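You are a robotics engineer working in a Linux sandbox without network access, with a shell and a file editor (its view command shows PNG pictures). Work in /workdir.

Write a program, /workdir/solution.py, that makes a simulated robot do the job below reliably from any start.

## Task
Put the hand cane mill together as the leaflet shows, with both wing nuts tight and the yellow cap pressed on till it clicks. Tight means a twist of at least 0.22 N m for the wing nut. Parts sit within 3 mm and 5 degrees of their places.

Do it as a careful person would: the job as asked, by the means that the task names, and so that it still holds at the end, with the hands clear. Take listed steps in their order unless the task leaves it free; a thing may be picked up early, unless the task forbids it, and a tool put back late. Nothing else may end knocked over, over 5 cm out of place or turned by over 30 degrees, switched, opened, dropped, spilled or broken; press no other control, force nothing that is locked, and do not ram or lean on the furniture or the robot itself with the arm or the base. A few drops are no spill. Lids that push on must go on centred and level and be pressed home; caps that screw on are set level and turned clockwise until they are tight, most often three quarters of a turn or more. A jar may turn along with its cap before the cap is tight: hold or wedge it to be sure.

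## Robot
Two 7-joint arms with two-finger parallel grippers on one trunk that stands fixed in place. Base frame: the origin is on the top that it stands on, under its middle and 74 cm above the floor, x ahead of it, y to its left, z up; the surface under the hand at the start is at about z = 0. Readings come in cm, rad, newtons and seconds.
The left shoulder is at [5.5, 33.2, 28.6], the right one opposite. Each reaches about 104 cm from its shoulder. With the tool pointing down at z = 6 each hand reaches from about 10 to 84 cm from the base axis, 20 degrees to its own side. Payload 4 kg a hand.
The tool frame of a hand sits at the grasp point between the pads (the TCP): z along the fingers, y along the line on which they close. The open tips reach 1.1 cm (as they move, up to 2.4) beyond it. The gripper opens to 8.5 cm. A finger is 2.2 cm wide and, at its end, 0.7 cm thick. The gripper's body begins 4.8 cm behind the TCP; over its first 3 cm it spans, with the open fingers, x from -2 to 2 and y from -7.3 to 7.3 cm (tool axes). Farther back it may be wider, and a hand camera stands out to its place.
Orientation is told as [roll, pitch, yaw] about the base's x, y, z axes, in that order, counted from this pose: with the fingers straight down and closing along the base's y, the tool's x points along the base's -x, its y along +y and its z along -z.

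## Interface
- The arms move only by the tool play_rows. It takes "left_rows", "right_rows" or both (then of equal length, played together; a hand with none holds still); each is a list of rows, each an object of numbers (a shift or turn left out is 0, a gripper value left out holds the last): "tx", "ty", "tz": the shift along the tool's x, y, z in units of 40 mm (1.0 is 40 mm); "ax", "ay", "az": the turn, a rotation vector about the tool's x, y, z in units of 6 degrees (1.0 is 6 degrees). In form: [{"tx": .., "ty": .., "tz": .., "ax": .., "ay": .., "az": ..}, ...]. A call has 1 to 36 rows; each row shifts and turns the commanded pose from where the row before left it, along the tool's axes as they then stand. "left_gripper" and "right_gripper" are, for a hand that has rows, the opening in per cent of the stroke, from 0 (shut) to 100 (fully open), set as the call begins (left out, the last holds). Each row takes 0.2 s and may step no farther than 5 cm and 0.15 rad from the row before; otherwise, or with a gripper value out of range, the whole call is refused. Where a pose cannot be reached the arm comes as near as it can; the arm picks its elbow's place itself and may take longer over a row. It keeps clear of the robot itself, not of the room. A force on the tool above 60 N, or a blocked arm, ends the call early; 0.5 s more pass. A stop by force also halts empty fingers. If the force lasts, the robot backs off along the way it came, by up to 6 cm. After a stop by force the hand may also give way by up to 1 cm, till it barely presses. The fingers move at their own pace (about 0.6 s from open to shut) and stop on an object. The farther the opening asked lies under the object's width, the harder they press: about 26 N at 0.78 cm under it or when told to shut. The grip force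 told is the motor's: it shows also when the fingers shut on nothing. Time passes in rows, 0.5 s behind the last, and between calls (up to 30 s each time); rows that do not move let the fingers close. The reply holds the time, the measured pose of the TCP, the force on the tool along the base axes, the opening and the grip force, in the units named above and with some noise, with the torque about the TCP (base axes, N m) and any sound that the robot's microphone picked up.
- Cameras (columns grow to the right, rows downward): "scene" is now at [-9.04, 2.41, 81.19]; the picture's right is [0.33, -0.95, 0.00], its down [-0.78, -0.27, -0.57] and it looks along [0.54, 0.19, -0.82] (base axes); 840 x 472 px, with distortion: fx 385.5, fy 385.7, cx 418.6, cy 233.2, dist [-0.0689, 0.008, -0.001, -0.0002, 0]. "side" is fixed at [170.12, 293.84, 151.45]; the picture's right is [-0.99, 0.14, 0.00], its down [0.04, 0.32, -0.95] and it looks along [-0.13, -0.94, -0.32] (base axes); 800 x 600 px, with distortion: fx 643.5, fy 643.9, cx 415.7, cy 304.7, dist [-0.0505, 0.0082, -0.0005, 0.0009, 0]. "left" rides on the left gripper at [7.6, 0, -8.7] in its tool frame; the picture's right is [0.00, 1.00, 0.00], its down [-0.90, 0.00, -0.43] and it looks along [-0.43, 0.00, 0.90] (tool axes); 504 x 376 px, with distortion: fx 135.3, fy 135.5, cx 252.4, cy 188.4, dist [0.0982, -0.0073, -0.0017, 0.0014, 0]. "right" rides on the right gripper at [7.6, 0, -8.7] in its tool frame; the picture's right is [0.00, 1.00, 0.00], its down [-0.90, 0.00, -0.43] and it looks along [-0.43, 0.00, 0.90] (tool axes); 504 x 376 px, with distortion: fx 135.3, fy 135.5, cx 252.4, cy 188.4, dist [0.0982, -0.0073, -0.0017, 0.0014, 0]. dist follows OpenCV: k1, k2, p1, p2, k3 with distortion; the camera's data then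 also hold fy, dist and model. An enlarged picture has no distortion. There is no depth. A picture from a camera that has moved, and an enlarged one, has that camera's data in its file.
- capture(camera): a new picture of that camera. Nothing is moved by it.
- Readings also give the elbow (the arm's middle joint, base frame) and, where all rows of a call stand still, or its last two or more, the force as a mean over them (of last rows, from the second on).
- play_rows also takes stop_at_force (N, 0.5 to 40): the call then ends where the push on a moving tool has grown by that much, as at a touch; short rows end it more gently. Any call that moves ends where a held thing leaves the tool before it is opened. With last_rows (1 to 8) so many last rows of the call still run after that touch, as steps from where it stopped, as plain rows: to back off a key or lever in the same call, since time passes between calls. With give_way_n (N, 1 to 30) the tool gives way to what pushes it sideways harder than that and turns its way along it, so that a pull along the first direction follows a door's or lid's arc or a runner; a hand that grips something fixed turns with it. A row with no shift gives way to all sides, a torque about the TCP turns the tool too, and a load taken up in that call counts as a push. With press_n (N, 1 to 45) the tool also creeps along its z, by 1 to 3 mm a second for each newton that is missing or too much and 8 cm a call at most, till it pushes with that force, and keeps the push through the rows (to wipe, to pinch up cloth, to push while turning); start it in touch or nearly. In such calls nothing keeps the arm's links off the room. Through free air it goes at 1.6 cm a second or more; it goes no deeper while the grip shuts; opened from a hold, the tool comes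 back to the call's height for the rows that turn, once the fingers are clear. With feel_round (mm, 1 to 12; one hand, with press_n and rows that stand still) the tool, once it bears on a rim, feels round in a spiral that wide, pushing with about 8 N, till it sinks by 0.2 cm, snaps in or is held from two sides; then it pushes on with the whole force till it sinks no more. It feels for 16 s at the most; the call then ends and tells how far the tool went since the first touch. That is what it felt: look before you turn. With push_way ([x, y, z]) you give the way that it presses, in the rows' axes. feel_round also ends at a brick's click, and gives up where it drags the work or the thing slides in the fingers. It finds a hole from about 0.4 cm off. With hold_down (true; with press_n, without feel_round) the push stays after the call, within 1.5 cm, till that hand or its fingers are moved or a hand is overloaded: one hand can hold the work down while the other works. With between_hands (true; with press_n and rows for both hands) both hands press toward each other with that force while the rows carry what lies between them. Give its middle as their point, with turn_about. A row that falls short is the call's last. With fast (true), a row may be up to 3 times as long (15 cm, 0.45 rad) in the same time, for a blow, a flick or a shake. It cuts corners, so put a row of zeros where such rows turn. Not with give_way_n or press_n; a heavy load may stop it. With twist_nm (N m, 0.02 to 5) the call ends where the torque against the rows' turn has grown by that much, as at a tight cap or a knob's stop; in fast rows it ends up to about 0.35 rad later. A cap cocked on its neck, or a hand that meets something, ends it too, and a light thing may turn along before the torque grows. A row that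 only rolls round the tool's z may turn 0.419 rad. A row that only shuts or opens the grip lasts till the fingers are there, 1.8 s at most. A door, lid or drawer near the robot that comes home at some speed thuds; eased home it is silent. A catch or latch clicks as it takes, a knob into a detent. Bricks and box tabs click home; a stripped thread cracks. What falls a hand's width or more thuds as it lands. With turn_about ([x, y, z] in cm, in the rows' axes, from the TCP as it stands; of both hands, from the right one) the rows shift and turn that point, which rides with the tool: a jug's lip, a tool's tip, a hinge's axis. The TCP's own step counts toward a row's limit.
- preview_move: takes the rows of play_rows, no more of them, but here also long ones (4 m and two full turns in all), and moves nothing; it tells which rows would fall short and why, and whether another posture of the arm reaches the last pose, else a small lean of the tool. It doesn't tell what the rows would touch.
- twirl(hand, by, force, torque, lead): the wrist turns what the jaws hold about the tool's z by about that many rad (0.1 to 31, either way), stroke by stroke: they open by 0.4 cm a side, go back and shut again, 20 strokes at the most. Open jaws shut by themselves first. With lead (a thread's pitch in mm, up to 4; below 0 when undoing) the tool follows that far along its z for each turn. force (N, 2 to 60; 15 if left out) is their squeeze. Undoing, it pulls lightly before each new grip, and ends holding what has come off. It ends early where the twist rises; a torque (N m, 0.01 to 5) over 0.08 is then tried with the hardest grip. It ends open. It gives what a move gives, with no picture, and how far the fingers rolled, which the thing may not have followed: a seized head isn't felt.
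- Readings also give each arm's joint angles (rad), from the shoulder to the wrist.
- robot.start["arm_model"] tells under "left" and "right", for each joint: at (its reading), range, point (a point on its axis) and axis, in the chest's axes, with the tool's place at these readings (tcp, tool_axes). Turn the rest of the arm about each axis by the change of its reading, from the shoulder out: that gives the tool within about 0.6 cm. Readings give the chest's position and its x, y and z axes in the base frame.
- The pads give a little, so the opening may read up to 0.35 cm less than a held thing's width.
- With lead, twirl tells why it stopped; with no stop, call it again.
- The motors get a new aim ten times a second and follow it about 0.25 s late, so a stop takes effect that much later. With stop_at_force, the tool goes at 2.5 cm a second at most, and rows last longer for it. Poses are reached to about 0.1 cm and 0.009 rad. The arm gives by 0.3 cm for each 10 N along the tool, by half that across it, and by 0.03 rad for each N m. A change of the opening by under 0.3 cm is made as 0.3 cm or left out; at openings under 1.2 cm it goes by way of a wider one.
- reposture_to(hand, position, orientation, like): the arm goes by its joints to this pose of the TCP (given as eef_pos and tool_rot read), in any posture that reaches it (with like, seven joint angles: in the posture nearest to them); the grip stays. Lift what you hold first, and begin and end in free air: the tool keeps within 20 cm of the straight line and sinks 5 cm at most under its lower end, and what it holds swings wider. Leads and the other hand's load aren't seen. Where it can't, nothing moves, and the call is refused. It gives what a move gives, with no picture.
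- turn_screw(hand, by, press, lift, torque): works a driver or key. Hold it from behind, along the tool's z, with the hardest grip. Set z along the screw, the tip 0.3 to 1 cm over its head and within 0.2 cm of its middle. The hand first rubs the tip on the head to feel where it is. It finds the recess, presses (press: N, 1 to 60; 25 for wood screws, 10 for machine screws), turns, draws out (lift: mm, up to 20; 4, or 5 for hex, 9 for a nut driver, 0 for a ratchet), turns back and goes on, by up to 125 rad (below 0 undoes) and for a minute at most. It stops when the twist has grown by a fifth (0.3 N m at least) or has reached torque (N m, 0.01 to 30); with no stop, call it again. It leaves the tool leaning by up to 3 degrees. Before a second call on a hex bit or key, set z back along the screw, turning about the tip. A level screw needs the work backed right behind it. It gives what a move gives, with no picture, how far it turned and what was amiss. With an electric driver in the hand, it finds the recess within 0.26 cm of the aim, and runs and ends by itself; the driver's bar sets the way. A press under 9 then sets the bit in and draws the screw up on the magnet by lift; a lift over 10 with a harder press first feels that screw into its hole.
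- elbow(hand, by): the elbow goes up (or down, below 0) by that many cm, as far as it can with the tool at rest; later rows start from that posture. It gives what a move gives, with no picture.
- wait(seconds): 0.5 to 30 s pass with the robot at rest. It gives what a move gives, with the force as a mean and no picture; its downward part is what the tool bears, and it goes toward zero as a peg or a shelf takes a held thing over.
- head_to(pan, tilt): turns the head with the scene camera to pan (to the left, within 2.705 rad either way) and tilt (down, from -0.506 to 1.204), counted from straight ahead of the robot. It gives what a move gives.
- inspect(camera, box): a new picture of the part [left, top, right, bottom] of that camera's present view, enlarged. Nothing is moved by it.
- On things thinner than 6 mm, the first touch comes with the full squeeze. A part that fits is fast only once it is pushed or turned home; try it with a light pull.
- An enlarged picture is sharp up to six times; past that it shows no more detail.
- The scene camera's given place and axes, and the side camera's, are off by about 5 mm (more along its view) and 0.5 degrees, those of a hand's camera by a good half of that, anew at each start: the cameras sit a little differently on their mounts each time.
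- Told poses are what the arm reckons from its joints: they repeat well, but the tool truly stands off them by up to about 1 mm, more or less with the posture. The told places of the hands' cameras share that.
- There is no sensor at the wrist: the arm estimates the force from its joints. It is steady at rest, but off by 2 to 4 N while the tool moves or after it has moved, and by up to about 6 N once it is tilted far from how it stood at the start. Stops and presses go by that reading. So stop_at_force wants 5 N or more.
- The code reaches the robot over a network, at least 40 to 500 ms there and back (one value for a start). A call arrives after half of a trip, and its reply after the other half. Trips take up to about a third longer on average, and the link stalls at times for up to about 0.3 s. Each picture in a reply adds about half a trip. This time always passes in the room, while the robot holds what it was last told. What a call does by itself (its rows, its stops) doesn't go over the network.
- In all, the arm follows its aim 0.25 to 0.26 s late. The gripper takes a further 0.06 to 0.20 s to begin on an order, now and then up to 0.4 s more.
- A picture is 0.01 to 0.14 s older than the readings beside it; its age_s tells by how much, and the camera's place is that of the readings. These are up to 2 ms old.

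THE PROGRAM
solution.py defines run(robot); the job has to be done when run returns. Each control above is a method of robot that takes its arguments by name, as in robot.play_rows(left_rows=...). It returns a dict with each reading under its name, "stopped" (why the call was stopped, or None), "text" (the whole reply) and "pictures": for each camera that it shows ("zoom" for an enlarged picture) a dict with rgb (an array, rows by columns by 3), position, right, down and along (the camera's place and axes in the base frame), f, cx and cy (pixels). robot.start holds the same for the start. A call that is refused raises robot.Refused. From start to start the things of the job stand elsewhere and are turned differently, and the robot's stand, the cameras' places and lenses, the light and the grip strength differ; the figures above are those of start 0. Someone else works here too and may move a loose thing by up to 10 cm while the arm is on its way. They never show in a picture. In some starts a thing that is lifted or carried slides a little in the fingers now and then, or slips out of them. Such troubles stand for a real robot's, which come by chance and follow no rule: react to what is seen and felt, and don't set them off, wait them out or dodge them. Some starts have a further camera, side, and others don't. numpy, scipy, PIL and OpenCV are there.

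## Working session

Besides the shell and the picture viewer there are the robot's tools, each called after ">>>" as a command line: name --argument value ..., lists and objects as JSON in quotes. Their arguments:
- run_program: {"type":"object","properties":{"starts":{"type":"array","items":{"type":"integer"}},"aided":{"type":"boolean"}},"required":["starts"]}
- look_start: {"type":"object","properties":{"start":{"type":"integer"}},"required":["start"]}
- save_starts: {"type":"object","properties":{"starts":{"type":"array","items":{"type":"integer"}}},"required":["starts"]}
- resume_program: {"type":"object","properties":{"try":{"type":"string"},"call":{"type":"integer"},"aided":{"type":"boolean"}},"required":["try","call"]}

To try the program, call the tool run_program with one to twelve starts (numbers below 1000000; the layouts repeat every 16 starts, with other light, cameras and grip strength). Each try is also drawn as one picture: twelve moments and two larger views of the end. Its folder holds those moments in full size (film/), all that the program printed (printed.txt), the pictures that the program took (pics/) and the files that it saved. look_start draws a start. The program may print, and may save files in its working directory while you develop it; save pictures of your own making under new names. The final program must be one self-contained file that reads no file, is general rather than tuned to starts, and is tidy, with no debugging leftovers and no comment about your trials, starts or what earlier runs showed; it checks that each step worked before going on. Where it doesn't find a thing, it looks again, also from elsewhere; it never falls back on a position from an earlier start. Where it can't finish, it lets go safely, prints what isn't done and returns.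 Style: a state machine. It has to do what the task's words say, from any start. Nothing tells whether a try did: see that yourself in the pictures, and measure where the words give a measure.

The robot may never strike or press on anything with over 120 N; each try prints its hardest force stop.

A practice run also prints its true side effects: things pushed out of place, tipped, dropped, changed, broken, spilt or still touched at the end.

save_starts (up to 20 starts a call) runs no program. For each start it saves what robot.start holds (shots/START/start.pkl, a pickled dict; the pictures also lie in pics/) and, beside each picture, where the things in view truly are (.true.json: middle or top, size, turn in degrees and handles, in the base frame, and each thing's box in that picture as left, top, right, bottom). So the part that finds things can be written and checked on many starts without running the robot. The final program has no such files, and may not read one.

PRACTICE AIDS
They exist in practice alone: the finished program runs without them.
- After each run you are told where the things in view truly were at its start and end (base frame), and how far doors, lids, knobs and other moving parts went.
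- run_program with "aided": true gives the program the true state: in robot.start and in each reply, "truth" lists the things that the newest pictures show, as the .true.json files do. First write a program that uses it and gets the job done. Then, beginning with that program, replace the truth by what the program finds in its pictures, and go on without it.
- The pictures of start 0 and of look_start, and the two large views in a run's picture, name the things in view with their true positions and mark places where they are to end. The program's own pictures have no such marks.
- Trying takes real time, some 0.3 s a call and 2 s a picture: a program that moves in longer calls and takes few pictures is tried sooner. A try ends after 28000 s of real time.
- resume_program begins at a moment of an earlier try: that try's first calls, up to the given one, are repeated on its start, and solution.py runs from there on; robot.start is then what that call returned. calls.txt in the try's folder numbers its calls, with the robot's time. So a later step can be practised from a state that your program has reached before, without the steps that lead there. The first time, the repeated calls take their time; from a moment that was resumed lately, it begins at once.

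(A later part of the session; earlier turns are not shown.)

View /workdir/runs/082_start150/film.png

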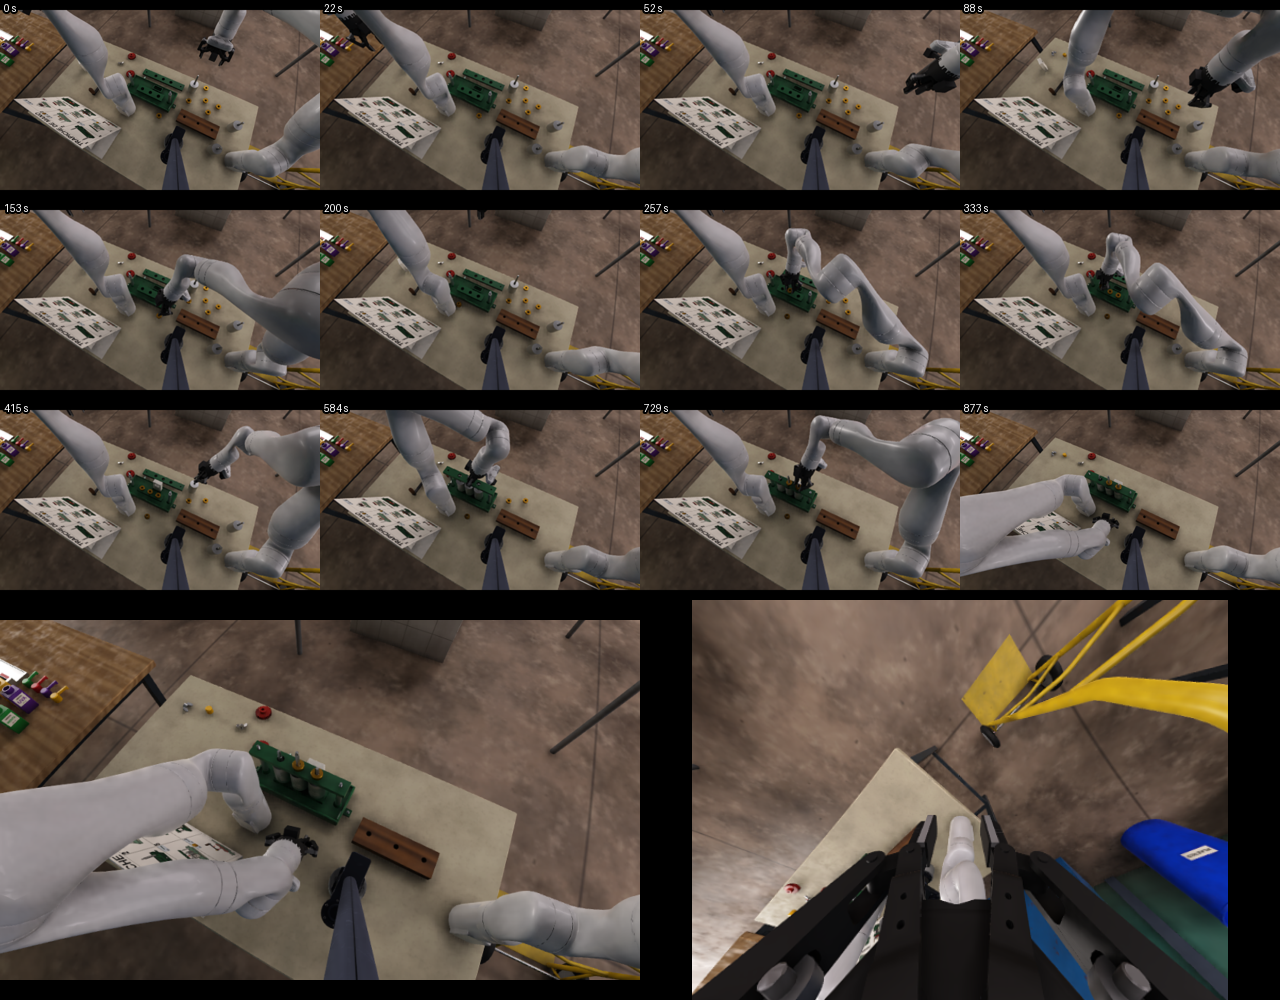

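```bash
cd /workdir && ls src && wc -l src/* && cat src/i_rig.py
```

```text
a_geom.py
b_vision.py
c_shapes.py
d_arm.py
e_kinds.py
f_find.py
g_world.py
h_plan.py
i_rig.py
j_seats.py
k_skills.py
l_job.py
   167 src/a_geom.py
   212 src/b_vision.py
   149 src/c_shapes.py
   229 src/d_arm.py
   140 src/e_kinds.py
   183 src/f_find.py
   165 src/g_world.py
   180 src/h_plan.py
   219 src/i_rig.py
    44 src/j_seats.py
   341 src/k_skills.py
   226 src/l_job.py
  2255 total
from h_plan import *  # DEV


# ----------------------------------------------------------------------------------------------
# Moving about, and looking over the table
# ----------------------------------------------------------------------------------------------
LOOKING_HEIGHT, LOOKING_WIDTH = 38.0, 4.0
BUMP = 14.0  # N, at which the hand stops on its way down
SHOWS, PLAIN = 0.45, 0.62  # the share of a thing's edges that must show for it to be there, and to leave no doubt
CALIBRATED = 0.75  # the share of the fingers' edges that must fit for a camera's mount to count as known
WORK_AREA = Shape().box((-68, 68), (-34, 36), (0, 12), False)  # about the base
TILES = [(x, y, 0) for x in (46, 23, 0, -23, -46) for y in (-11, 13)]  # in the base's frame


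class Setback(Exception):
    """A step did not go as it should."""


class Bumped(Setback):
    """An arm has met something on a way that should have been clear."""


def cut_short(arm, why):
    return (Setback if "left the tool" in why else Bumped)(f"the {arm.side} arm was {why}")


class Rig:
    """Both arms in their world. Only one works at a time, the other waits out of its way."""

    def __init__(self, robot):
        self.link = Link(robot)
        self.arms = [Arm(self.link, "left"), Arm(self.link, "right")]
        self.world = World(self.arms)

    def travel(self, arm, goal, opening=None, load=None):
        for other in self.arms:
            if other is not arm and not other.parked:
                self.park(other)
        arm.parked = False
        self.go(arm, goal, opening, load)

    def park(self, arm):
        self.go(arm, arm.over(1.0 if arm.sign > 0 else -0.8, 30, 46), LOOKING_WIDTH)
        arm.parked = True

    def go(self, arm, goal, opening, load=None):
        """Brings the hand to the goal. An arm that has twisted itself is put right when its hand is empty, or if it strays."""
        for again in (False, True):
            if again or arm.twisted and not load:
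                log(self, "twisted", None, None, arm.side, arm.reading("joint angles"), arm.pose[:3, 3])  # DEV
                self.cross(arm, arm.upright_toward(goal), opening, load)
                arm.untwist()
                log(self, "untwisted", None, None, arm.reading("joint angles"), arm.pose[:3, 3])  # DEV
            if self.cross(arm, goal, opening, load) and (again or load or not arm.twisted):
                arm.lift_elbow()
                if stopped := arm.follow([goal] * 3, stop_at_force=BUMP):
                    raise cut_short(arm, stopped)
                if not arm.strays_from(goal):
                    return
            print("strayed", (inverse(goal) @ arm.pose)[:3, 3], rotvec(inverse(goal) @ arm.pose), arm.reading("joint angles"), arm.postures(goal)[0])  # DEV
        raise Setback(f"the {arm.side} arm did not get there")

    def cross(self, arm, goal, opening, load):
        """Brings the hand up and across to above the goal. Tells whether it got there."""
        widths = [round(width, 1) for width in sorted([arm.width, arm.width if opening is None else opening])]
        way = self.world.route(arm, goal, widths, load)
        if way is None:
            raise Setback(f"the {arm.side} arm has no clear way")
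        if stopped := arm.follow(way, opening=opening):
            raise cut_short(arm, stopped)
        return not arm.strays_from(way[-1])

    def viewpoint(self, point, slant, taken=()):
        """The arm and pose from which the point shows at that angle from the vertical, apart from the taken eyes."""
        relief, options = self.world.relief(), []
        for arm in self.arms:
            poses = np.array([arm.over(azimuth, out, LOOKING_HEIGHT) for azimuth in np.arange(-1.7, 1.75, 0.1) for out in range(24, 62, 3)])
            eyes = (poses @ MOUNT)[:, :3, 3]
            sights = unit(point - eyes)
            ahead = np.einsum("nij,ni->nj", poses[:, :3, :3], sights)
            costs = 10 * np.abs(np.arccos(-sights[:, 2]) - slant) + 0.2 * reach_costs(arm, poses, 0) + 0.3 * arm.parked
            costs += 10 * (np.abs(ahead[:, 0]) > 0.33) + 0.005 * np.linalg.norm(poses[:, :3, 3] - arm.pose[:3, 3], axis=1)
            costs += 3 * relief.crowding(poses, LOOKING_WIDTH) + sum(3.0 * (np.linalg.norm(eyes - eye, axis=1) < 14) for eye in taken)
            options += [(cost, arm, pose) for cost, pose in zip(costs, poses) if np.isfinite(cost)]
        options.sort(key=lambda option: option[0])
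        bodies = [*self.world.robot, *(thing.body for thing in self.world.things if np.linalg.norm((thing.middle - point)[:2]) > 2)]
        for _, arm, pose in options[:60]:
            eye = apply(pose, MOUNT[:3, 3])
            if not any(shape.hides(apply(inverse(place), eye), apply(inverse(place), [point]))[0] for shape, place in bodies):
                return arm, pose
        return options[0][1:]

    def hover(self, arm, pose):
        """Brings the empty hand to a pose high over the table, and calibrates its camera there if need be."""
        self.travel(arm, pose, LOOKING_WIDTH)
        if arm.mount_support < CALIBRATED:
            arm.calibrate()

    def look_from(self, arm, pose, points):
        self.hover(arm, pose)
        return arm.look(points)

    def find_base(self):
        """Looks for the mill's base with the head, in several ways if need be."""
        for pan in (None, 0.0, 0.7, -0.7):
            if pan is not None:
                self.link.call("head_to", pan=pan, tilt=1.0)
            data = self.link.call("capture", camera="scene")["pictures"]["scene"]
            view = View(data, camera_pose(data))
            red, green, blue = np.moveaxis(view.smooth + 4, 2, 0)
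            fill = cv2.GaussianBlur(((green > 1.25 * red) & (green > 1.05 * blue)).astype(np.float32), (0, 0), 18)
            place = shift(*view.on_level(np.unravel_index(fill.argmax(), fill.shape)[::-1], 2.5)[:2])
            poses = [fit([view], BASE.shape, pose, FLAT * 1.5, (5, 3, 2))
                     for _, pose in search(view, BASE.shape, [place @ pose for pose in BASE.turns(0, PI / 36)], 9, keep=6)]
            support, pose = max(((edge_support([view], BASE.shape, pose), pose) for pose in poses), key=lambda result: result[0])
            log(self, "base", None, None, support)  # DEV
            if support > 0.3:
                self.world.base = Thing(BASE, pose)
                return view
        raise Setback("the mill's base is not to be seen")

    def find_leaflet(self, wide, views):
        """The leaflet stands behind the base on the spout's side and faces the work."""
        base = self.world.base.pose
        poses = [base @ shift(38, 25) @ turn(z=PI / 2 + angle) for angle in np.radians(np.arange(-40, 41, 3))]
        poses = [fit(wide + views, LEAFLET.shape, pose, FLAT * 1.5, (10, 6, 3))
                 for view in wide for _, pose in search(view, LEAFLET.shape, poses, 18, keep=4)]
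        self.world.leaflet = Thing(LEAFLET, max(poses, key=lambda pose: edge_support(wide + views, LEAFLET.shape, pose)))
        for arm in self.arms:
            arm.fence = apply(self.world.leaflet.pose, LEAFLET_TOP)

    def scan(self, points):
        """Pictures of the table round the points from above, in an order that spares ways."""
        stops = [(*self.viewpoint(point, 0.0), point) for point in points]
        stops.sort(key=lambda stop: (stop[0].parked, -stop[0].sign, -stop[0].sign * stop[0].postures(stop[1])[0][0]))
        return [self.look_from(arm, pose, point + ring(19, 0, 8)) for arm, pose, point in stops]

    def survey(self):
        """Finds the base, the leaflet, the rack and as many of the parts as show from above, and readies both cameras."""
        world = self.world
        for arm in self.arms:
            self.park(arm)
        wide = [self.find_base()]
        tiles = apply(world.base.pose, TILES)
        views = self.scan(tiles[:4])
        wide.append(min(self.arms, key=lambda arm: arm.parked).look())
        views += self.scan(tiles[4:])
        world.base.pose = fit(views, *world.base.body, FLAT * 1.5, (14, 8, 4, 3))
        self.find_leaflet(wide, views)
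        self.recognise(views, world.missing())
        for arm, out in itertools.product(self.arms, (35, 45)):
            if arm.mount_support < CALIBRATED:
                self.hover(arm, arm.over(-0.6 * arm.sign, out, LOOKING_HEIGHT))
        log(self, "survey", None, None, len(views), len(world.loose), [kind.name for kind in world.missing()], [round(a.mount_support, 2) for a in self.arms])  # DEV

    def seek(self, points, slants):
        """Looks for the missing parts round each of the points, from each of the angles to the vertical."""
        for slant, point in itertools.product(slants, points):
            if not self.world.missing():
                break
            point = point * (1, 1, 0)
            self.recognise([self.look_from(*self.viewpoint(point, slant), point + ring(17, 0, 8))], self.world.missing())
            log(self, "seek", None, None, slant, point, [kind.name for kind in self.world.missing()])  # DEV

    def looks_at(self, things, point):
        """Pictures of the things from several sides, each taken when it is asked for."""
        eyes = []
        for slant in (0.45, 0.6, 0.2):
            view = self.look_from(*self.viewpoint(point, slant, eyes), around(np.vstack([thing.corners for thing in things]), 2.5))
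            eyes.append(view.eye)
            yield view

    def review(self, things, point):
        """Forgets those of the things round the point that no longer show where they were. Tells whether there were any."""
        unseen, absent = list(things), []
        for view in self.looks_at(things, point) if things else ():
            for thing in list(unseen):
                screens = self.world.bodies(thing)
                hits = edge_hits([view], thing.kind.shape, closest_fit(view, thing, [thing.pose], 0.5, screens, 1).pose, screens)
                log(self, "review", view, [thing.body], thing.kind.name, len(hits), float(hits.mean()) if len(hits) else 0)  # DEV
                if len(hits) > 20:
                    unseen.remove(thing) if hits.mean() > SHOWS else absent.append(thing)
            if not unseen:
                break
        gone = [thing for thing in unseen if thing in absent]
        for thing in gone:
            self.world.forget(thing)
        return bool(gone)

    def recognise(self, views, wanted):
        """Notes the wanted things that the views show, after a second look at the doubtful ones from the side."""
        world = self.world
        known = world.things
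        screens = [*world.robot, world.leaflet.body, *(thing.body for thing in world.seated.values())]
        kinds, pool = list(dict.fromkeys(wanted)), []
        for view in views:
            view.screens += screens
            prepare(view, (WORK_AREA, world.base.pose))
        for view in views:
            pool += candidates(view, views, kinds, known + pool)
        for thing in choose(views, pool, wanted, known):
            others = rivals(thing, pool)
            if thing.score < SURE or any(differ(thing, other) for other in others):
                size = max(5.0, thing.kind.radius + 2)
                view = self.look_from(*self.viewpoint(thing.middle, 0.6), around(thing.middle, size))
                view.screens += screens
                views.append(prepare(view, (WORK_AREA, world.base.pose)))
                near = [refit(views, other) for other in pool if overlap(thing, other)]
                apart = [other for other in pool if other not in near]
                pool += candidates(view, views, [kind for kind in kinds if kind.colour == thing.kind.colour], known + apart)
        for thing in choose(views, pool, wanted, known):
            if thing.kind is RACK:
                world.rack = thing
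            else:
                world.loose.append(thing)
            if thing.kind in ROLLERS:
                thing.longness = longness(showing(views, thing), thing)
        world.sort_rollers()
        snapshot((world.things, views, pool), f"{self.link.n:03d}_views.pkl")  # DEV
```

```bash
cd /workdir && cat src/d_arm.py src/g_world.py
```

```text
from c_shapes import *  # DEV


# ----------------------------------------------------------------------------------------------
# The arms
# ----------------------------------------------------------------------------------------------
DOWN = np.diag([-1.0, 1.0, -1.0, 1.0])  # the tool's pose when its angles read zero
HALF_TURN = np.diag([-1.0, -1.0, 1.0, 1.0])
UPPER_ARM, FOREARM, WRIST_TO_TCP = 42.08, 31.43, 30.95
STROKE = 8.5
MAST_BERTH = 12.0  # how far the links keep from the axis of the mast that bears the head
SHOULDER_BERTH = 11.5  # how far the hand's bulges keep from the axis of the other arm's shoulder
LINK_BERTH, ELBOW_SWING = 6.5, 12.0  # the upper arm's girth, and how far the arm may put its elbow aside
BULGES = np.array([(7.6, 0, -10.5, 1), (0, 3.5, -7, 1), (0, -3.5, -7, 1), (0, 0, -25, 1)]).T  # in the tool frame
PACE, TURN_PACE = 4.8, 0.145  # the longest row
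MOUNT = shift(7.62, 0, -8.65) @ turn(y=-0.4445) @ turn(z=PI / 2)  # a hand's camera in its tool frame
# Postures are (azimuth, shoulder, elbow, forearm roll, wrist, hand roll), with the elbow up.
LOWEST = np.array([-2.7, -0.9, 0.35, -2.5, 0.3, -2.85])
HIGHEST = np.array([2.7, 1.75, 2.52, 2.5, 2.0, 2.85])


def lens_pixels(lens, pose, points):
    """Where points show in the whole picture of a camera with this lens data and pose."""
    local = apply(inverse(pose), points)
    flat = np.clip(local[:, :2] / np.maximum(local[:, 2:], 1e-3), -2, 2)
    square = (flat ** 2).sum(1, keepdims=True)
    bend = lens.get("dist", (0, 0))
    return flat * (1 + bend[0] * square + bend[1] * square ** 2) * lens["f"] + (lens["cx"], lens["cy"])


def box_around(lens, pose, points):
    """The part of a camera's picture that holds the points, shaped like the whole picture."""
    size = np.array(lens["rgb"].shape[1::-1], float)
    pixels = lens_pixels(lens, pose, points)
    low, high = pixels.min(0), pixels.max(0)
    half = size / 2 * np.clip(((high - low) / size).max(), 1 / 6, 0.99)
    middle = np.clip((low + high) / 2, half, size - 1 - half)
    return [int(round(value)) for value in (*(middle - half), *(middle + half))]


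class Link:
    """The robot, with its newest readings and the sounds that it has heard."""

    def __init__(self, robot):
        self.robot = robot
        self.readings = dict(robot.start)
        self.sounds = []

    def call(self, control, **arguments):
        reply = getattr(self.robot, control)(**arguments)
        self.readings.update(reply)
        self.sounds += [line for line in reply["text"].splitlines() if line.startswith("heard")]
        return reply


class Arm:
    """One arm with its gripper and its camera."""

    def __init__(self, link, side):
        self.link, self.side = link, side
        self.sign = 1 if side == "left" else -1
        start = link.robot.start
        joints = np.array(start["arm_model"][side]["point"])
        self.shoulder = start["chest position"] + np.array([*joints[0, :2], joints[1, 2]]) @ np.array(start["chest axes"])
        self.lens = start["pictures"][side]
        self.mount, self.mount_support = MOUNT, 0.0
        self.parked = False
        self.fence = None  # the ends of a high edge that the upper arm has to keep off

    def reading(self, name):
        return np.array(self.link.readings[f"{self.side}_{name}"], float)

    @property
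    def pose(self):
        pose = shift(*self.reading("eef_pos"))
        pose[:3, :3] = Rotation.from_euler("xyz", self.reading("tool_rot")).as_matrix()
        return pose @ DOWN

    @property
    def width(self):
        return float(self.reading("grip_width"))

    def postures(self, poses):
        """The postures for a stack of tool poses, and by how much they stay within their limits."""
        wrist = poses[..., :3, 3] - WRIST_TO_TCP * poses[..., :3, 2] - self.shoulder
        azimuth, out = np.arctan2(wrist[..., 1], wrist[..., 0]), np.hypot(wrist[..., 0], wrist[..., 1])
        fold = ((wrist ** 2).sum(-1) - UPPER_ARM ** 2 - FOREARM ** 2) / (2 * UPPER_ARM * FOREARM)
        elbow = np.arccos(np.clip(fold, -1, 1))
        lean = np.arctan2(out, wrist[..., 2]) - np.arctan2(FOREARM * np.sin(elbow), UPPER_ARM + FOREARM * np.cos(elbow))
        c, s, dip_c, dip_s = np.cos(azimuth), np.sin(azimuth), np.cos(lean + elbow), np.sin(lean + elbow)
        forearm = np.stack([np.stack([c * dip_c, s * dip_c, -dip_s], -1), np.stack([-s, c, 0 * c], -1),
                            np.stack([c * dip_s, s * dip_s, dip_c], -1)], -2)
        hand = forearm @ (poses @ HALF_TURN)[..., :3, :3]
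        postures = np.stack([azimuth, lean, elbow, np.arctan2(hand[..., 1, 2], hand[..., 0, 2]),
                             np.arccos(np.clip(hand[..., 2, 2], -1, 1)), np.arctan2(hand[..., 2, 1], -hand[..., 2, 0])], -1)
        nearest = np.clip(-self.shoulder[0] * c - self.shoulder[1] * s, 0, out)
        off_mast = np.hypot(self.shoulder[0] + nearest * c, self.shoulder[1] + nearest * s) - MAST_BERTH
        bulges = poses[..., :2, :] @ BULGES - (self.shoulder[:2] * (1, -1))[:, None]
        off_shoulder = np.linalg.norm(bulges, axis=-2).min(-1) - SHOULDER_BERTH
        within = np.minimum(postures - LOWEST, HIGHEST - postures).min(-1)
        return postures, np.minimum.reduce([within, off_mast / 20, off_shoulder / 8, self.off_fence(azimuth, lean) / 8])

    def off_fence(self, azimuth, lean):
        """The room between the upper arm and the fence, if the elbow swings out as far as it may."""
        if self.fence is None:
            return np.full_like(lean, np.inf)
        start, along = self.fence[0] - self.shoulder, self.fence[1] - self.fence[0]
        shares = np.array([0.25, 0.5, 0.8])
        elbow = UPPER_ARM * np.stack([np.sin(lean) * np.cos(azimuth), np.sin(lean) * np.sin(azimuth), np.cos(lean)], -1)
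        points = elbow[..., None, :] * shares[:, None] - start
        apart = points - np.clip(points @ along / (along @ along), 0, 1)[..., None] * along
        return (np.linalg.norm(apart, axis=-1) - ELBOW_SWING * shares).min(-1) - LINK_BERTH

    def pose_in(self, posture):
        azimuth, lean, elbow, forearm_roll, wrist, hand_roll = posture
        pose = shift(*self.shoulder) @ turn(z=azimuth) @ turn(y=lean) @ shift(z=UPPER_ARM) @ turn(y=elbow) @ shift(z=FOREARM)
        return pose @ turn(z=forearm_roll) @ turn(y=wrist) @ turn(z=hand_roll) @ shift(z=WRIST_TO_TCP) @ HALF_TURN

    def over(self, azimuth, out, z):
        """The pose that points down at that place about the shoulder, with the camera on the far side."""
        return shift(*self.shoulder[:2], z) @ turn(z=azimuth) @ shift(x=out) @ turn(z=PI) @ DOWN

    def raised(self, pose, level):
        """The pose lifted straight up to that level, or as far as the arm reaches."""
        poses = np.array([shift(z=rise) @ pose for rise in np.linspace(0, max(0.0, level - pose[2, 3]), 13)])
        margins = self.postures(poses)[1]
        return poses[max(0, np.argmin([*(margins > min(0.08, margins[0] - 0.03)), False]) - 1)]

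    def swing(self, start, goal, hump):
        """Poses a row apart on the joints' own way from start to goal, with the arm leant back by hump on the way."""
        first, last = self.postures(np.array([start, goal]))[0]
        roll = self.sign * self.reading("joint angles")[6]
        first[5] = roll + wrap(first[5] - roll)
        lean_back = hump * np.array([0, -1, 0, 0, 1, 0])
        count = 4
        while True:
            poses = [self.pose_in(first + (last - first) * t + lean_back * math.sin(PI * t)) for t in np.linspace(0, 1, count + 1)]
            steps = [inverse(one) @ other for one, other in zip(poses, poses[1:])]
            longest = max(max(np.linalg.norm(step[:3, 3]) / PACE, np.linalg.norm(rotvec(step)) / TURN_PACE) for step in steps)
            if longest < 1:
                return [start, *poses[1:-1], goal]
            count = math.ceil(count * longest + 0.3)

    def rows_through(self, poses, pace):
        """The rows that lead from the present pose through the poses, none longer than pace."""
        rows, here = [], self.pose
        for pose in poses:
            way, twist = pose[:3, 3] - here[:3, 3], rotvec(inverse(here) @ pose)
            count = max(1, math.ceil(max(np.linalg.norm(way) / pace, np.linalg.norm(twist) / min(TURN_PACE, pace / 12))))
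            for _ in range(count):
                step = here[:3, :3].T @ way / count
                values = [*step / 4.0, *np.degrees(twist / count) / 6.0]
                rows.append({name: round(float(value), 6) for name, value in zip(("tx", "ty", "tz", "ax", "ay", "az"), values)})
                here = here @ shift(*step) @ turn(*twist / count)
        return rows

    def follow(self, poses, pace=PACE, opening=None, **options):
        """Plays the rows through the poses. Gives the reason why they were stopped, if they were."""
        rows = self.rows_through(poses, pace)
        if opening is not None:
            options[f"{self.side}_gripper"] = float(np.clip(opening / STROKE * 100, 0, 100))
        stopped = None
        while rows and not stopped:
            stopped = self.link.call("play_rows", **{f"{self.side}_rows": rows[:36]}, **options)["stopped"]
            rows = rows[36:]
        return stopped

    def grip(self, opening):
        self.follow([self.pose], opening=opening)

    def press(self, poses, **options):
        """Follows the poses with options that make the tool push straight down."""
        return self.follow(poses, push_way=(-self.pose[2, :3]).round(4).tolist(), **options)

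    def circle(self, angles, point, sink=0.0, **options):
        """Turns the hand about the vertical through the point to each of the angles in turn, sinking on the way."""
        start, way = self.pose, [0.0]
        for angle in angles:
            way += list(np.linspace(way[-1], angle, math.ceil(abs(angle - way[-1]) / (0.98 * TURN_PACE)) + 1)[1:])
        poses = [moved(start, (0, 0, -depth, 0, 0, angle), shift(*point)) for angle, depth in zip(way, np.linspace(0, sink, len(way)))]
        return (self.press if "press_n" in options else self.follow)(poses[1:], **options)

    def lift_elbow(self):
        """Brings the elbow back up, where it has sunk to one side on the way."""
        lean = self.postures(self.pose)[0][1]
        sunk = self.shoulder[2] + UPPER_ARM * math.cos(lean) - self.reading("elbow")[2]
        if sunk > 4.0:
            self.link.call("elbow", hand=self.side, by=round(float(sunk), 1))
            say(self.link.n, "elbow", round(sunk, 1), self.reading("elbow"), self.reading("joint angles"))  # DEV

    @property
    def twisted(self):
        return abs(self.reading("joint angles")[2]) > 1.5

    def upright_toward(self, goal):
        """A pose on the goal's side in which the upper arm stands upright, so that it can turn about itself."""
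        return self.over(np.clip(self.postures(goal)[0][0], -0.7, 0.7), FOREARM, 44)

    def untwist(self):
        """Brings the joints into the posture that the ways are planned for, if they find a way there."""
        azimuth, lean, elbow, forearm_roll, wrist, hand_roll = self.postures(self.pose)[0].tolist()
        like = [-self.sign * azimuth, lean, 0.0, elbow, self.sign * forearm_roll, wrist, self.sign * hand_roll]
        with contextlib.suppress(self.link.robot.Refused):
            self.link.call("reposture_to", hand=self.side, position=self.reading("eef_pos").tolist(),
                           orientation=self.reading("tool_rot").tolist(), like=like)

    def strays_from(self, pose):
        off = inverse(pose) @ self.pose
        return np.linalg.norm(off[:3, 3]) > 1.0 or np.linalg.norm(rotvec(off)) > 0.05

    def look(self, points=None):
        """A picture from the hand's camera: the whole of it, or an enlarged part that holds the points."""
        if points is None:
            data = self.link.call("capture", camera=self.side)["pictures"][self.side]
        else:
            data = self.link.call("inspect", camera=self.side, box=box_around(self.lens, self.pose @ MOUNT, points))["pictures"]["zoom"]
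        return View(data, self.pose @ self.mount, [(finger_shape(round(self.width, 1)), self.pose), (palm_shape(), self.pose)])

    def calibrate(self):
        """Finds how the camera truly sits from where the half-open fingers show."""
        fingers = finger_shape(round(self.width, 2))
        view = self.look(apply(self.pose, [(x, y * (self.width / 2 + 1.8), z) for x, z in ((-1.6, 3), (1.6, -2)) for y in (-1, 1)]))
        view.screens, view.pose = [], MOUNT
        depths = [shift(*MOUNT[:3, 2] * depth) for depth in np.linspace(-1.0, 1.0, 9)]
        fits = [fit([view], fingers, pose, np.array([0.3] * 3 + [0.004] * 3), (10, 6, 4, 3))
                for _, pose in search(view, fingers, depths, 0.8, MOUNT[:3, :2].T, keep=3)]
        support, pose = max(((edge_support([view], fingers, pose), pose) for pose in fits), key=lambda result: result[0])
        if support > max(0.5, self.mount_support):
            self.mount, self.mount_support = inverse(pose) @ MOUNT, support
from f_find import *  # DEV


# ----------------------------------------------------------------------------------------------
# What stands on the table, and the ways over it
# ----------------------------------------------------------------------------------------------
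COLUMN = Shape().lathe([(5.0, 0), (5.0, 60)], 16, False)  # the foot and upper link of an arm
MAST = Shape().lathe([(7.0, 0), (7.0, 60)], 16, False)
MARGINS = (0.25, 0.6, 1.2, 2.5)
MAY_MOVE, HEADROOM = 10.0, 1.0  # how far someone else may have moved a loose thing, and the room kept over all that area
LEVELS, HUMPS = (0, 10, 15, 20, 25, 30, 35, 41, 48), (0, 0.2, 0.45)  # the heights of a way, and how far the arm leans back on it
CLIMB = 4.0  # how much a way may rise or sink from one pose to the next
UNSEEN_HEIGHT = 28.0  # what is kept clear while the table isn't known


@functools.lru_cache(64)
def hand_points(*widths):
    """Points on the fingers at these openings, and on the rest of the hand at the last."""
    return np.vstack([finger_shape(width).cloud(0.7) for width in widths]), hand_shape(widths[-1]).cloud(1.5)


class Relief:
    """The heights of the bodies over the table, widened by each of the margins."""
    CELL, CORNER, SIZE = 0.2, np.array([-40.0, -100.0]), (800, 1050)

    def __init__(self, bodies, floor=0.0, margins=MARGINS):
        solids = [apply(pose, corners) for shape, pose in bodies for corners in shape.corners]
        self.heights = np.full((len(margins), *self.SIZE), floor, np.float32)
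        for corners in sorted(solids, key=lambda corners: corners[:, 2].max()):
            top = max(floor, float(corners[:, 2].max()))
            outline = cv2.convexHull(np.round((corners[:, 1::-1] - self.CORNER[::-1]) / self.CELL * 8).astype(np.int32))
            for heights, margin in zip(self.heights, margins):
                cv2.fillConvexPoly(heights, outline, top, shift=3)
                cv2.polylines(heights, [outline], True, top, math.ceil(2 * margin / self.CELL - 0.01), shift=3)

    def clearances(self, poses, points):
        """For each margin, pose and point, how high the point stays over the heights."""
        placed = np.asarray(poses, np.float32)[:, :3] @ np.c_[points, np.ones(len(points))].T.astype(np.float32)
        x, y = (np.clip((placed[:, k] - self.CORNER[k]) / self.CELL + 0.5, 0, self.SIZE[k] - 1).astype(int) for k in (0, 1))
        return placed[:, 2] - self.heights[:, x, y]

    def gaps(self, poses, points):
        """For each margin and pose, the least of the points' clearances."""
        return np.hstack([self.clearances(poses[start:start + 200], points).min(2) for start in range(0, len(poses), 200)])

    def crowding(self, poses, *widths):
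        """What it costs to lower the hand to each pose: more the closer it comes to anything, infinite where it touches."""
        fingers, hand = (self.gaps(poses, points) for points in hand_points(*widths))
        costs = (fingers[1] < 0.1) + 0.3 * (fingers[2] < 0.1) + (hand[2] < 1.0) + 0.3 * (hand[3] < 2.0)
        return np.where((fingers[0] < 0.1) | (hand[1] < 0.4), np.inf, costs)

    def free_spots(self, outline, count=20):
        """The places within the outline that have the most room round them."""
        within = np.zeros(self.SIZE, np.uint8)
        cv2.fillConvexPoly(within, ((outline - self.CORNER) / self.CELL)[:, ::-1].astype(np.int32), 1)
        free, inside = (cv2.distanceTransform(mask, cv2.DIST_L2, 5) * self.CELL for mask in (np.uint8(self.heights[0] == 0), within))
        room, spots = np.minimum(free, 2 * inside - 2.0), []
        while len(spots) < count and room.max() > 4.0:
            cell = np.unravel_index(room.argmax(), room.shape)
            spots.append(self.CORNER + np.array(cell) * self.CELL)
            cv2.circle(room, (int(cell[1]), int(cell[0])), round(11 / self.CELL), 0, -1)
        return spots


def skimming(poses, spare):
    """The poses with the height that each has to spare taken off, as far as the slope between them allows. The ends don't sink."""
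    order, lowered = np.arange(len(poses)), poses.copy()
    floors = poses[:, 2, 3] - spare
    floors[[0, -1]] = np.maximum(floors, poses[:, 2, 3])[[0, -1]]
    lowered[:, 2, 3] = (floors - CLIMB * np.maximum(0, np.abs(order - order[:, None]) - 1)).max(1)
    return lowered


class World:
    """All that is known of the table."""

    def __init__(self, arms):
        self.arms = arms
        self.robot = [(MAST, shift()), *((COLUMN, shift(*arm.shoulder[:2])) for arm in arms)]
        self.base = self.rack = self.leaflet = None
        self.loose, self.seated = [], {}  # the seated parts by their seats
        self.top = None  # the outline of what is known to be table, once it has been looked over
        self.shunned = []  # poses of the tool at which something went wrong

    @property
    def things(self):
        return [thing for thing in (self.base, self.rack, self.leaflet, *self.loose, *self.seated.values()) if thing]

    def missing(self):
        """The kinds of the things that have not been found, one entry for each."""
        return [kind for kind in (RACK, *PARTS) for _ in range(kind.count - sum(thing.kind is kind for thing in self.things))]

    def note_top(self):
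        feet = np.vstack([apply(self.base.pose, rectangle(25, 20, 0)), *(thing.corners for thing in self.things)])
        self.top = cv2.convexHull(feet[feet[:, 2] < 1.0, :2].astype(np.float32))[:, 0]

    def overhang(self, points):
        """The sum of the distances by which the points lie outside what is known to be table."""
        return sum(max(0.0, -cv2.pointPolygonTest(self.top, (float(x), float(y)), True)) for x, y, _ in points)

    def sort_rollers(self):
        """Lets the loose roller that looks the longest count as the long one."""
        rollers = sorted((thing for thing in self.loose if thing.kind in ROLLERS), key=lambda roller: -roller.longness)
        seated = [thing.kind for thing in self.seated.values()]
        kinds = [kind for kind in ROLLERS for _ in range(kind.count - seated.count(kind))]
        for roller, kind in zip(rollers, kinds[-len(rollers):] if rollers and rollers[0].longness < 0 else kinds):
            roller.kind = kind

    def forget(self, thing):
        self.loose = [other for other in self.loose if other is not thing]
        self.seated = {seat: other for seat, other in self.seated.items() if other is not thing}
        self.rack = None if thing is self.rack else self.rack

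    def unsecured(self):
        """The seated parts that a knock could unseat: those with nothing over them, till the plate is on."""
        seated = list(self.seated.values())
        if any(thing.kind is PLATE for thing in seated):
            return []
        return [thing for thing in seated if not any(np.linalg.norm((other.middle - thing.middle)[:2]) < 1
                                                     and other.middle[2] > thing.middle[2] for other in seated)]

    def bodies(self, without=None):
        return [*self.robot, *(thing.body for thing in self.things if thing is not without)]

    def mill(self):
        """The base with what is seated on it, as one shape in the base's frame."""
        shape = Shape().add(BASE.shape, np.eye(4))
        for thing in self.seated.values():
            shape.add(thing.kind.shape, inverse(self.base.pose) @ thing.pose)
        return shape

    def relief(self, without=None):
        return Relief(self.bodies(without), UNSEEN_HEIGHT if self.top is None else 0.0)

    def route(self, arm, goal, widths, load=None):
        """The poses of a short and clear way to above the goal, or None. It leads straight up and then across.
        A load is kept over the table, and as low as what stands there allows."""
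        held = load and load.thing
        points = np.vstack([*hand_points(*widths), *([apply(inverse(load.grasp), held.kind.cloud)] if load else [])])
        relief = self.relief(held)
        maybe = Relief([thing.body for thing in (self.rack, *self.loose) if thing and thing is not held], margins=(MAY_MOVE,))

        def detour(poses, hump):
            return poses[0][2, 3] - arm.pose[2, 3] + poses[-1][2, 3] - goal[2, 3] + 60 * hump

        def risk(poses):
            gaps = relief.gaps(np.linspace(poses[:-1], poses[1:], 2, False, axis=1).reshape(-1, 4, 4), points)
            if gaps[0].min() <= min(0.0, gaps[0, 0] - 0.3):
                return np.inf
            near, strain = (gaps < np.array(MARGINS)[:, None]).sum(1), np.maximum(0, 0.1 - arm.postures(poses)[1]).sum()
            places = (poses @ inverse(load.grasp))[:, :3, 3] if load else np.empty((0, 3))
            falling = self.overhang(places) + 0.1 * places[:, 2].sum()
            return near @ (3000, 300, 30, 8) + 10 * (maybe.gaps(poses, points) < HEADROOM).sum() + 200 * strain + falling

        least, way = np.inf, None
        for level, hump in itertools.product(LEVELS, HUMPS):
            ends = arm.raised(arm.pose, level), arm.raised(goal, level)
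            swings = [np.array(arm.swing(*ends, hump))] if detour(ends, hump) < least else []
            if swings and load and not level:
                spare = np.minimum(relief.gaps(swings[0], points)[-1] - MARGINS[-1], maybe.gaps(swings[0], points)[0] - HEADROOM)
                swings.append(skimming(swings[0], spare - 0.2))
            for poses in swings:
                if (cost := detour(poses, hump) + risk(poses)) < least:
                    least, way = cost, [poses[0], poses[0], *poses, poses[-1]]
        return way
```

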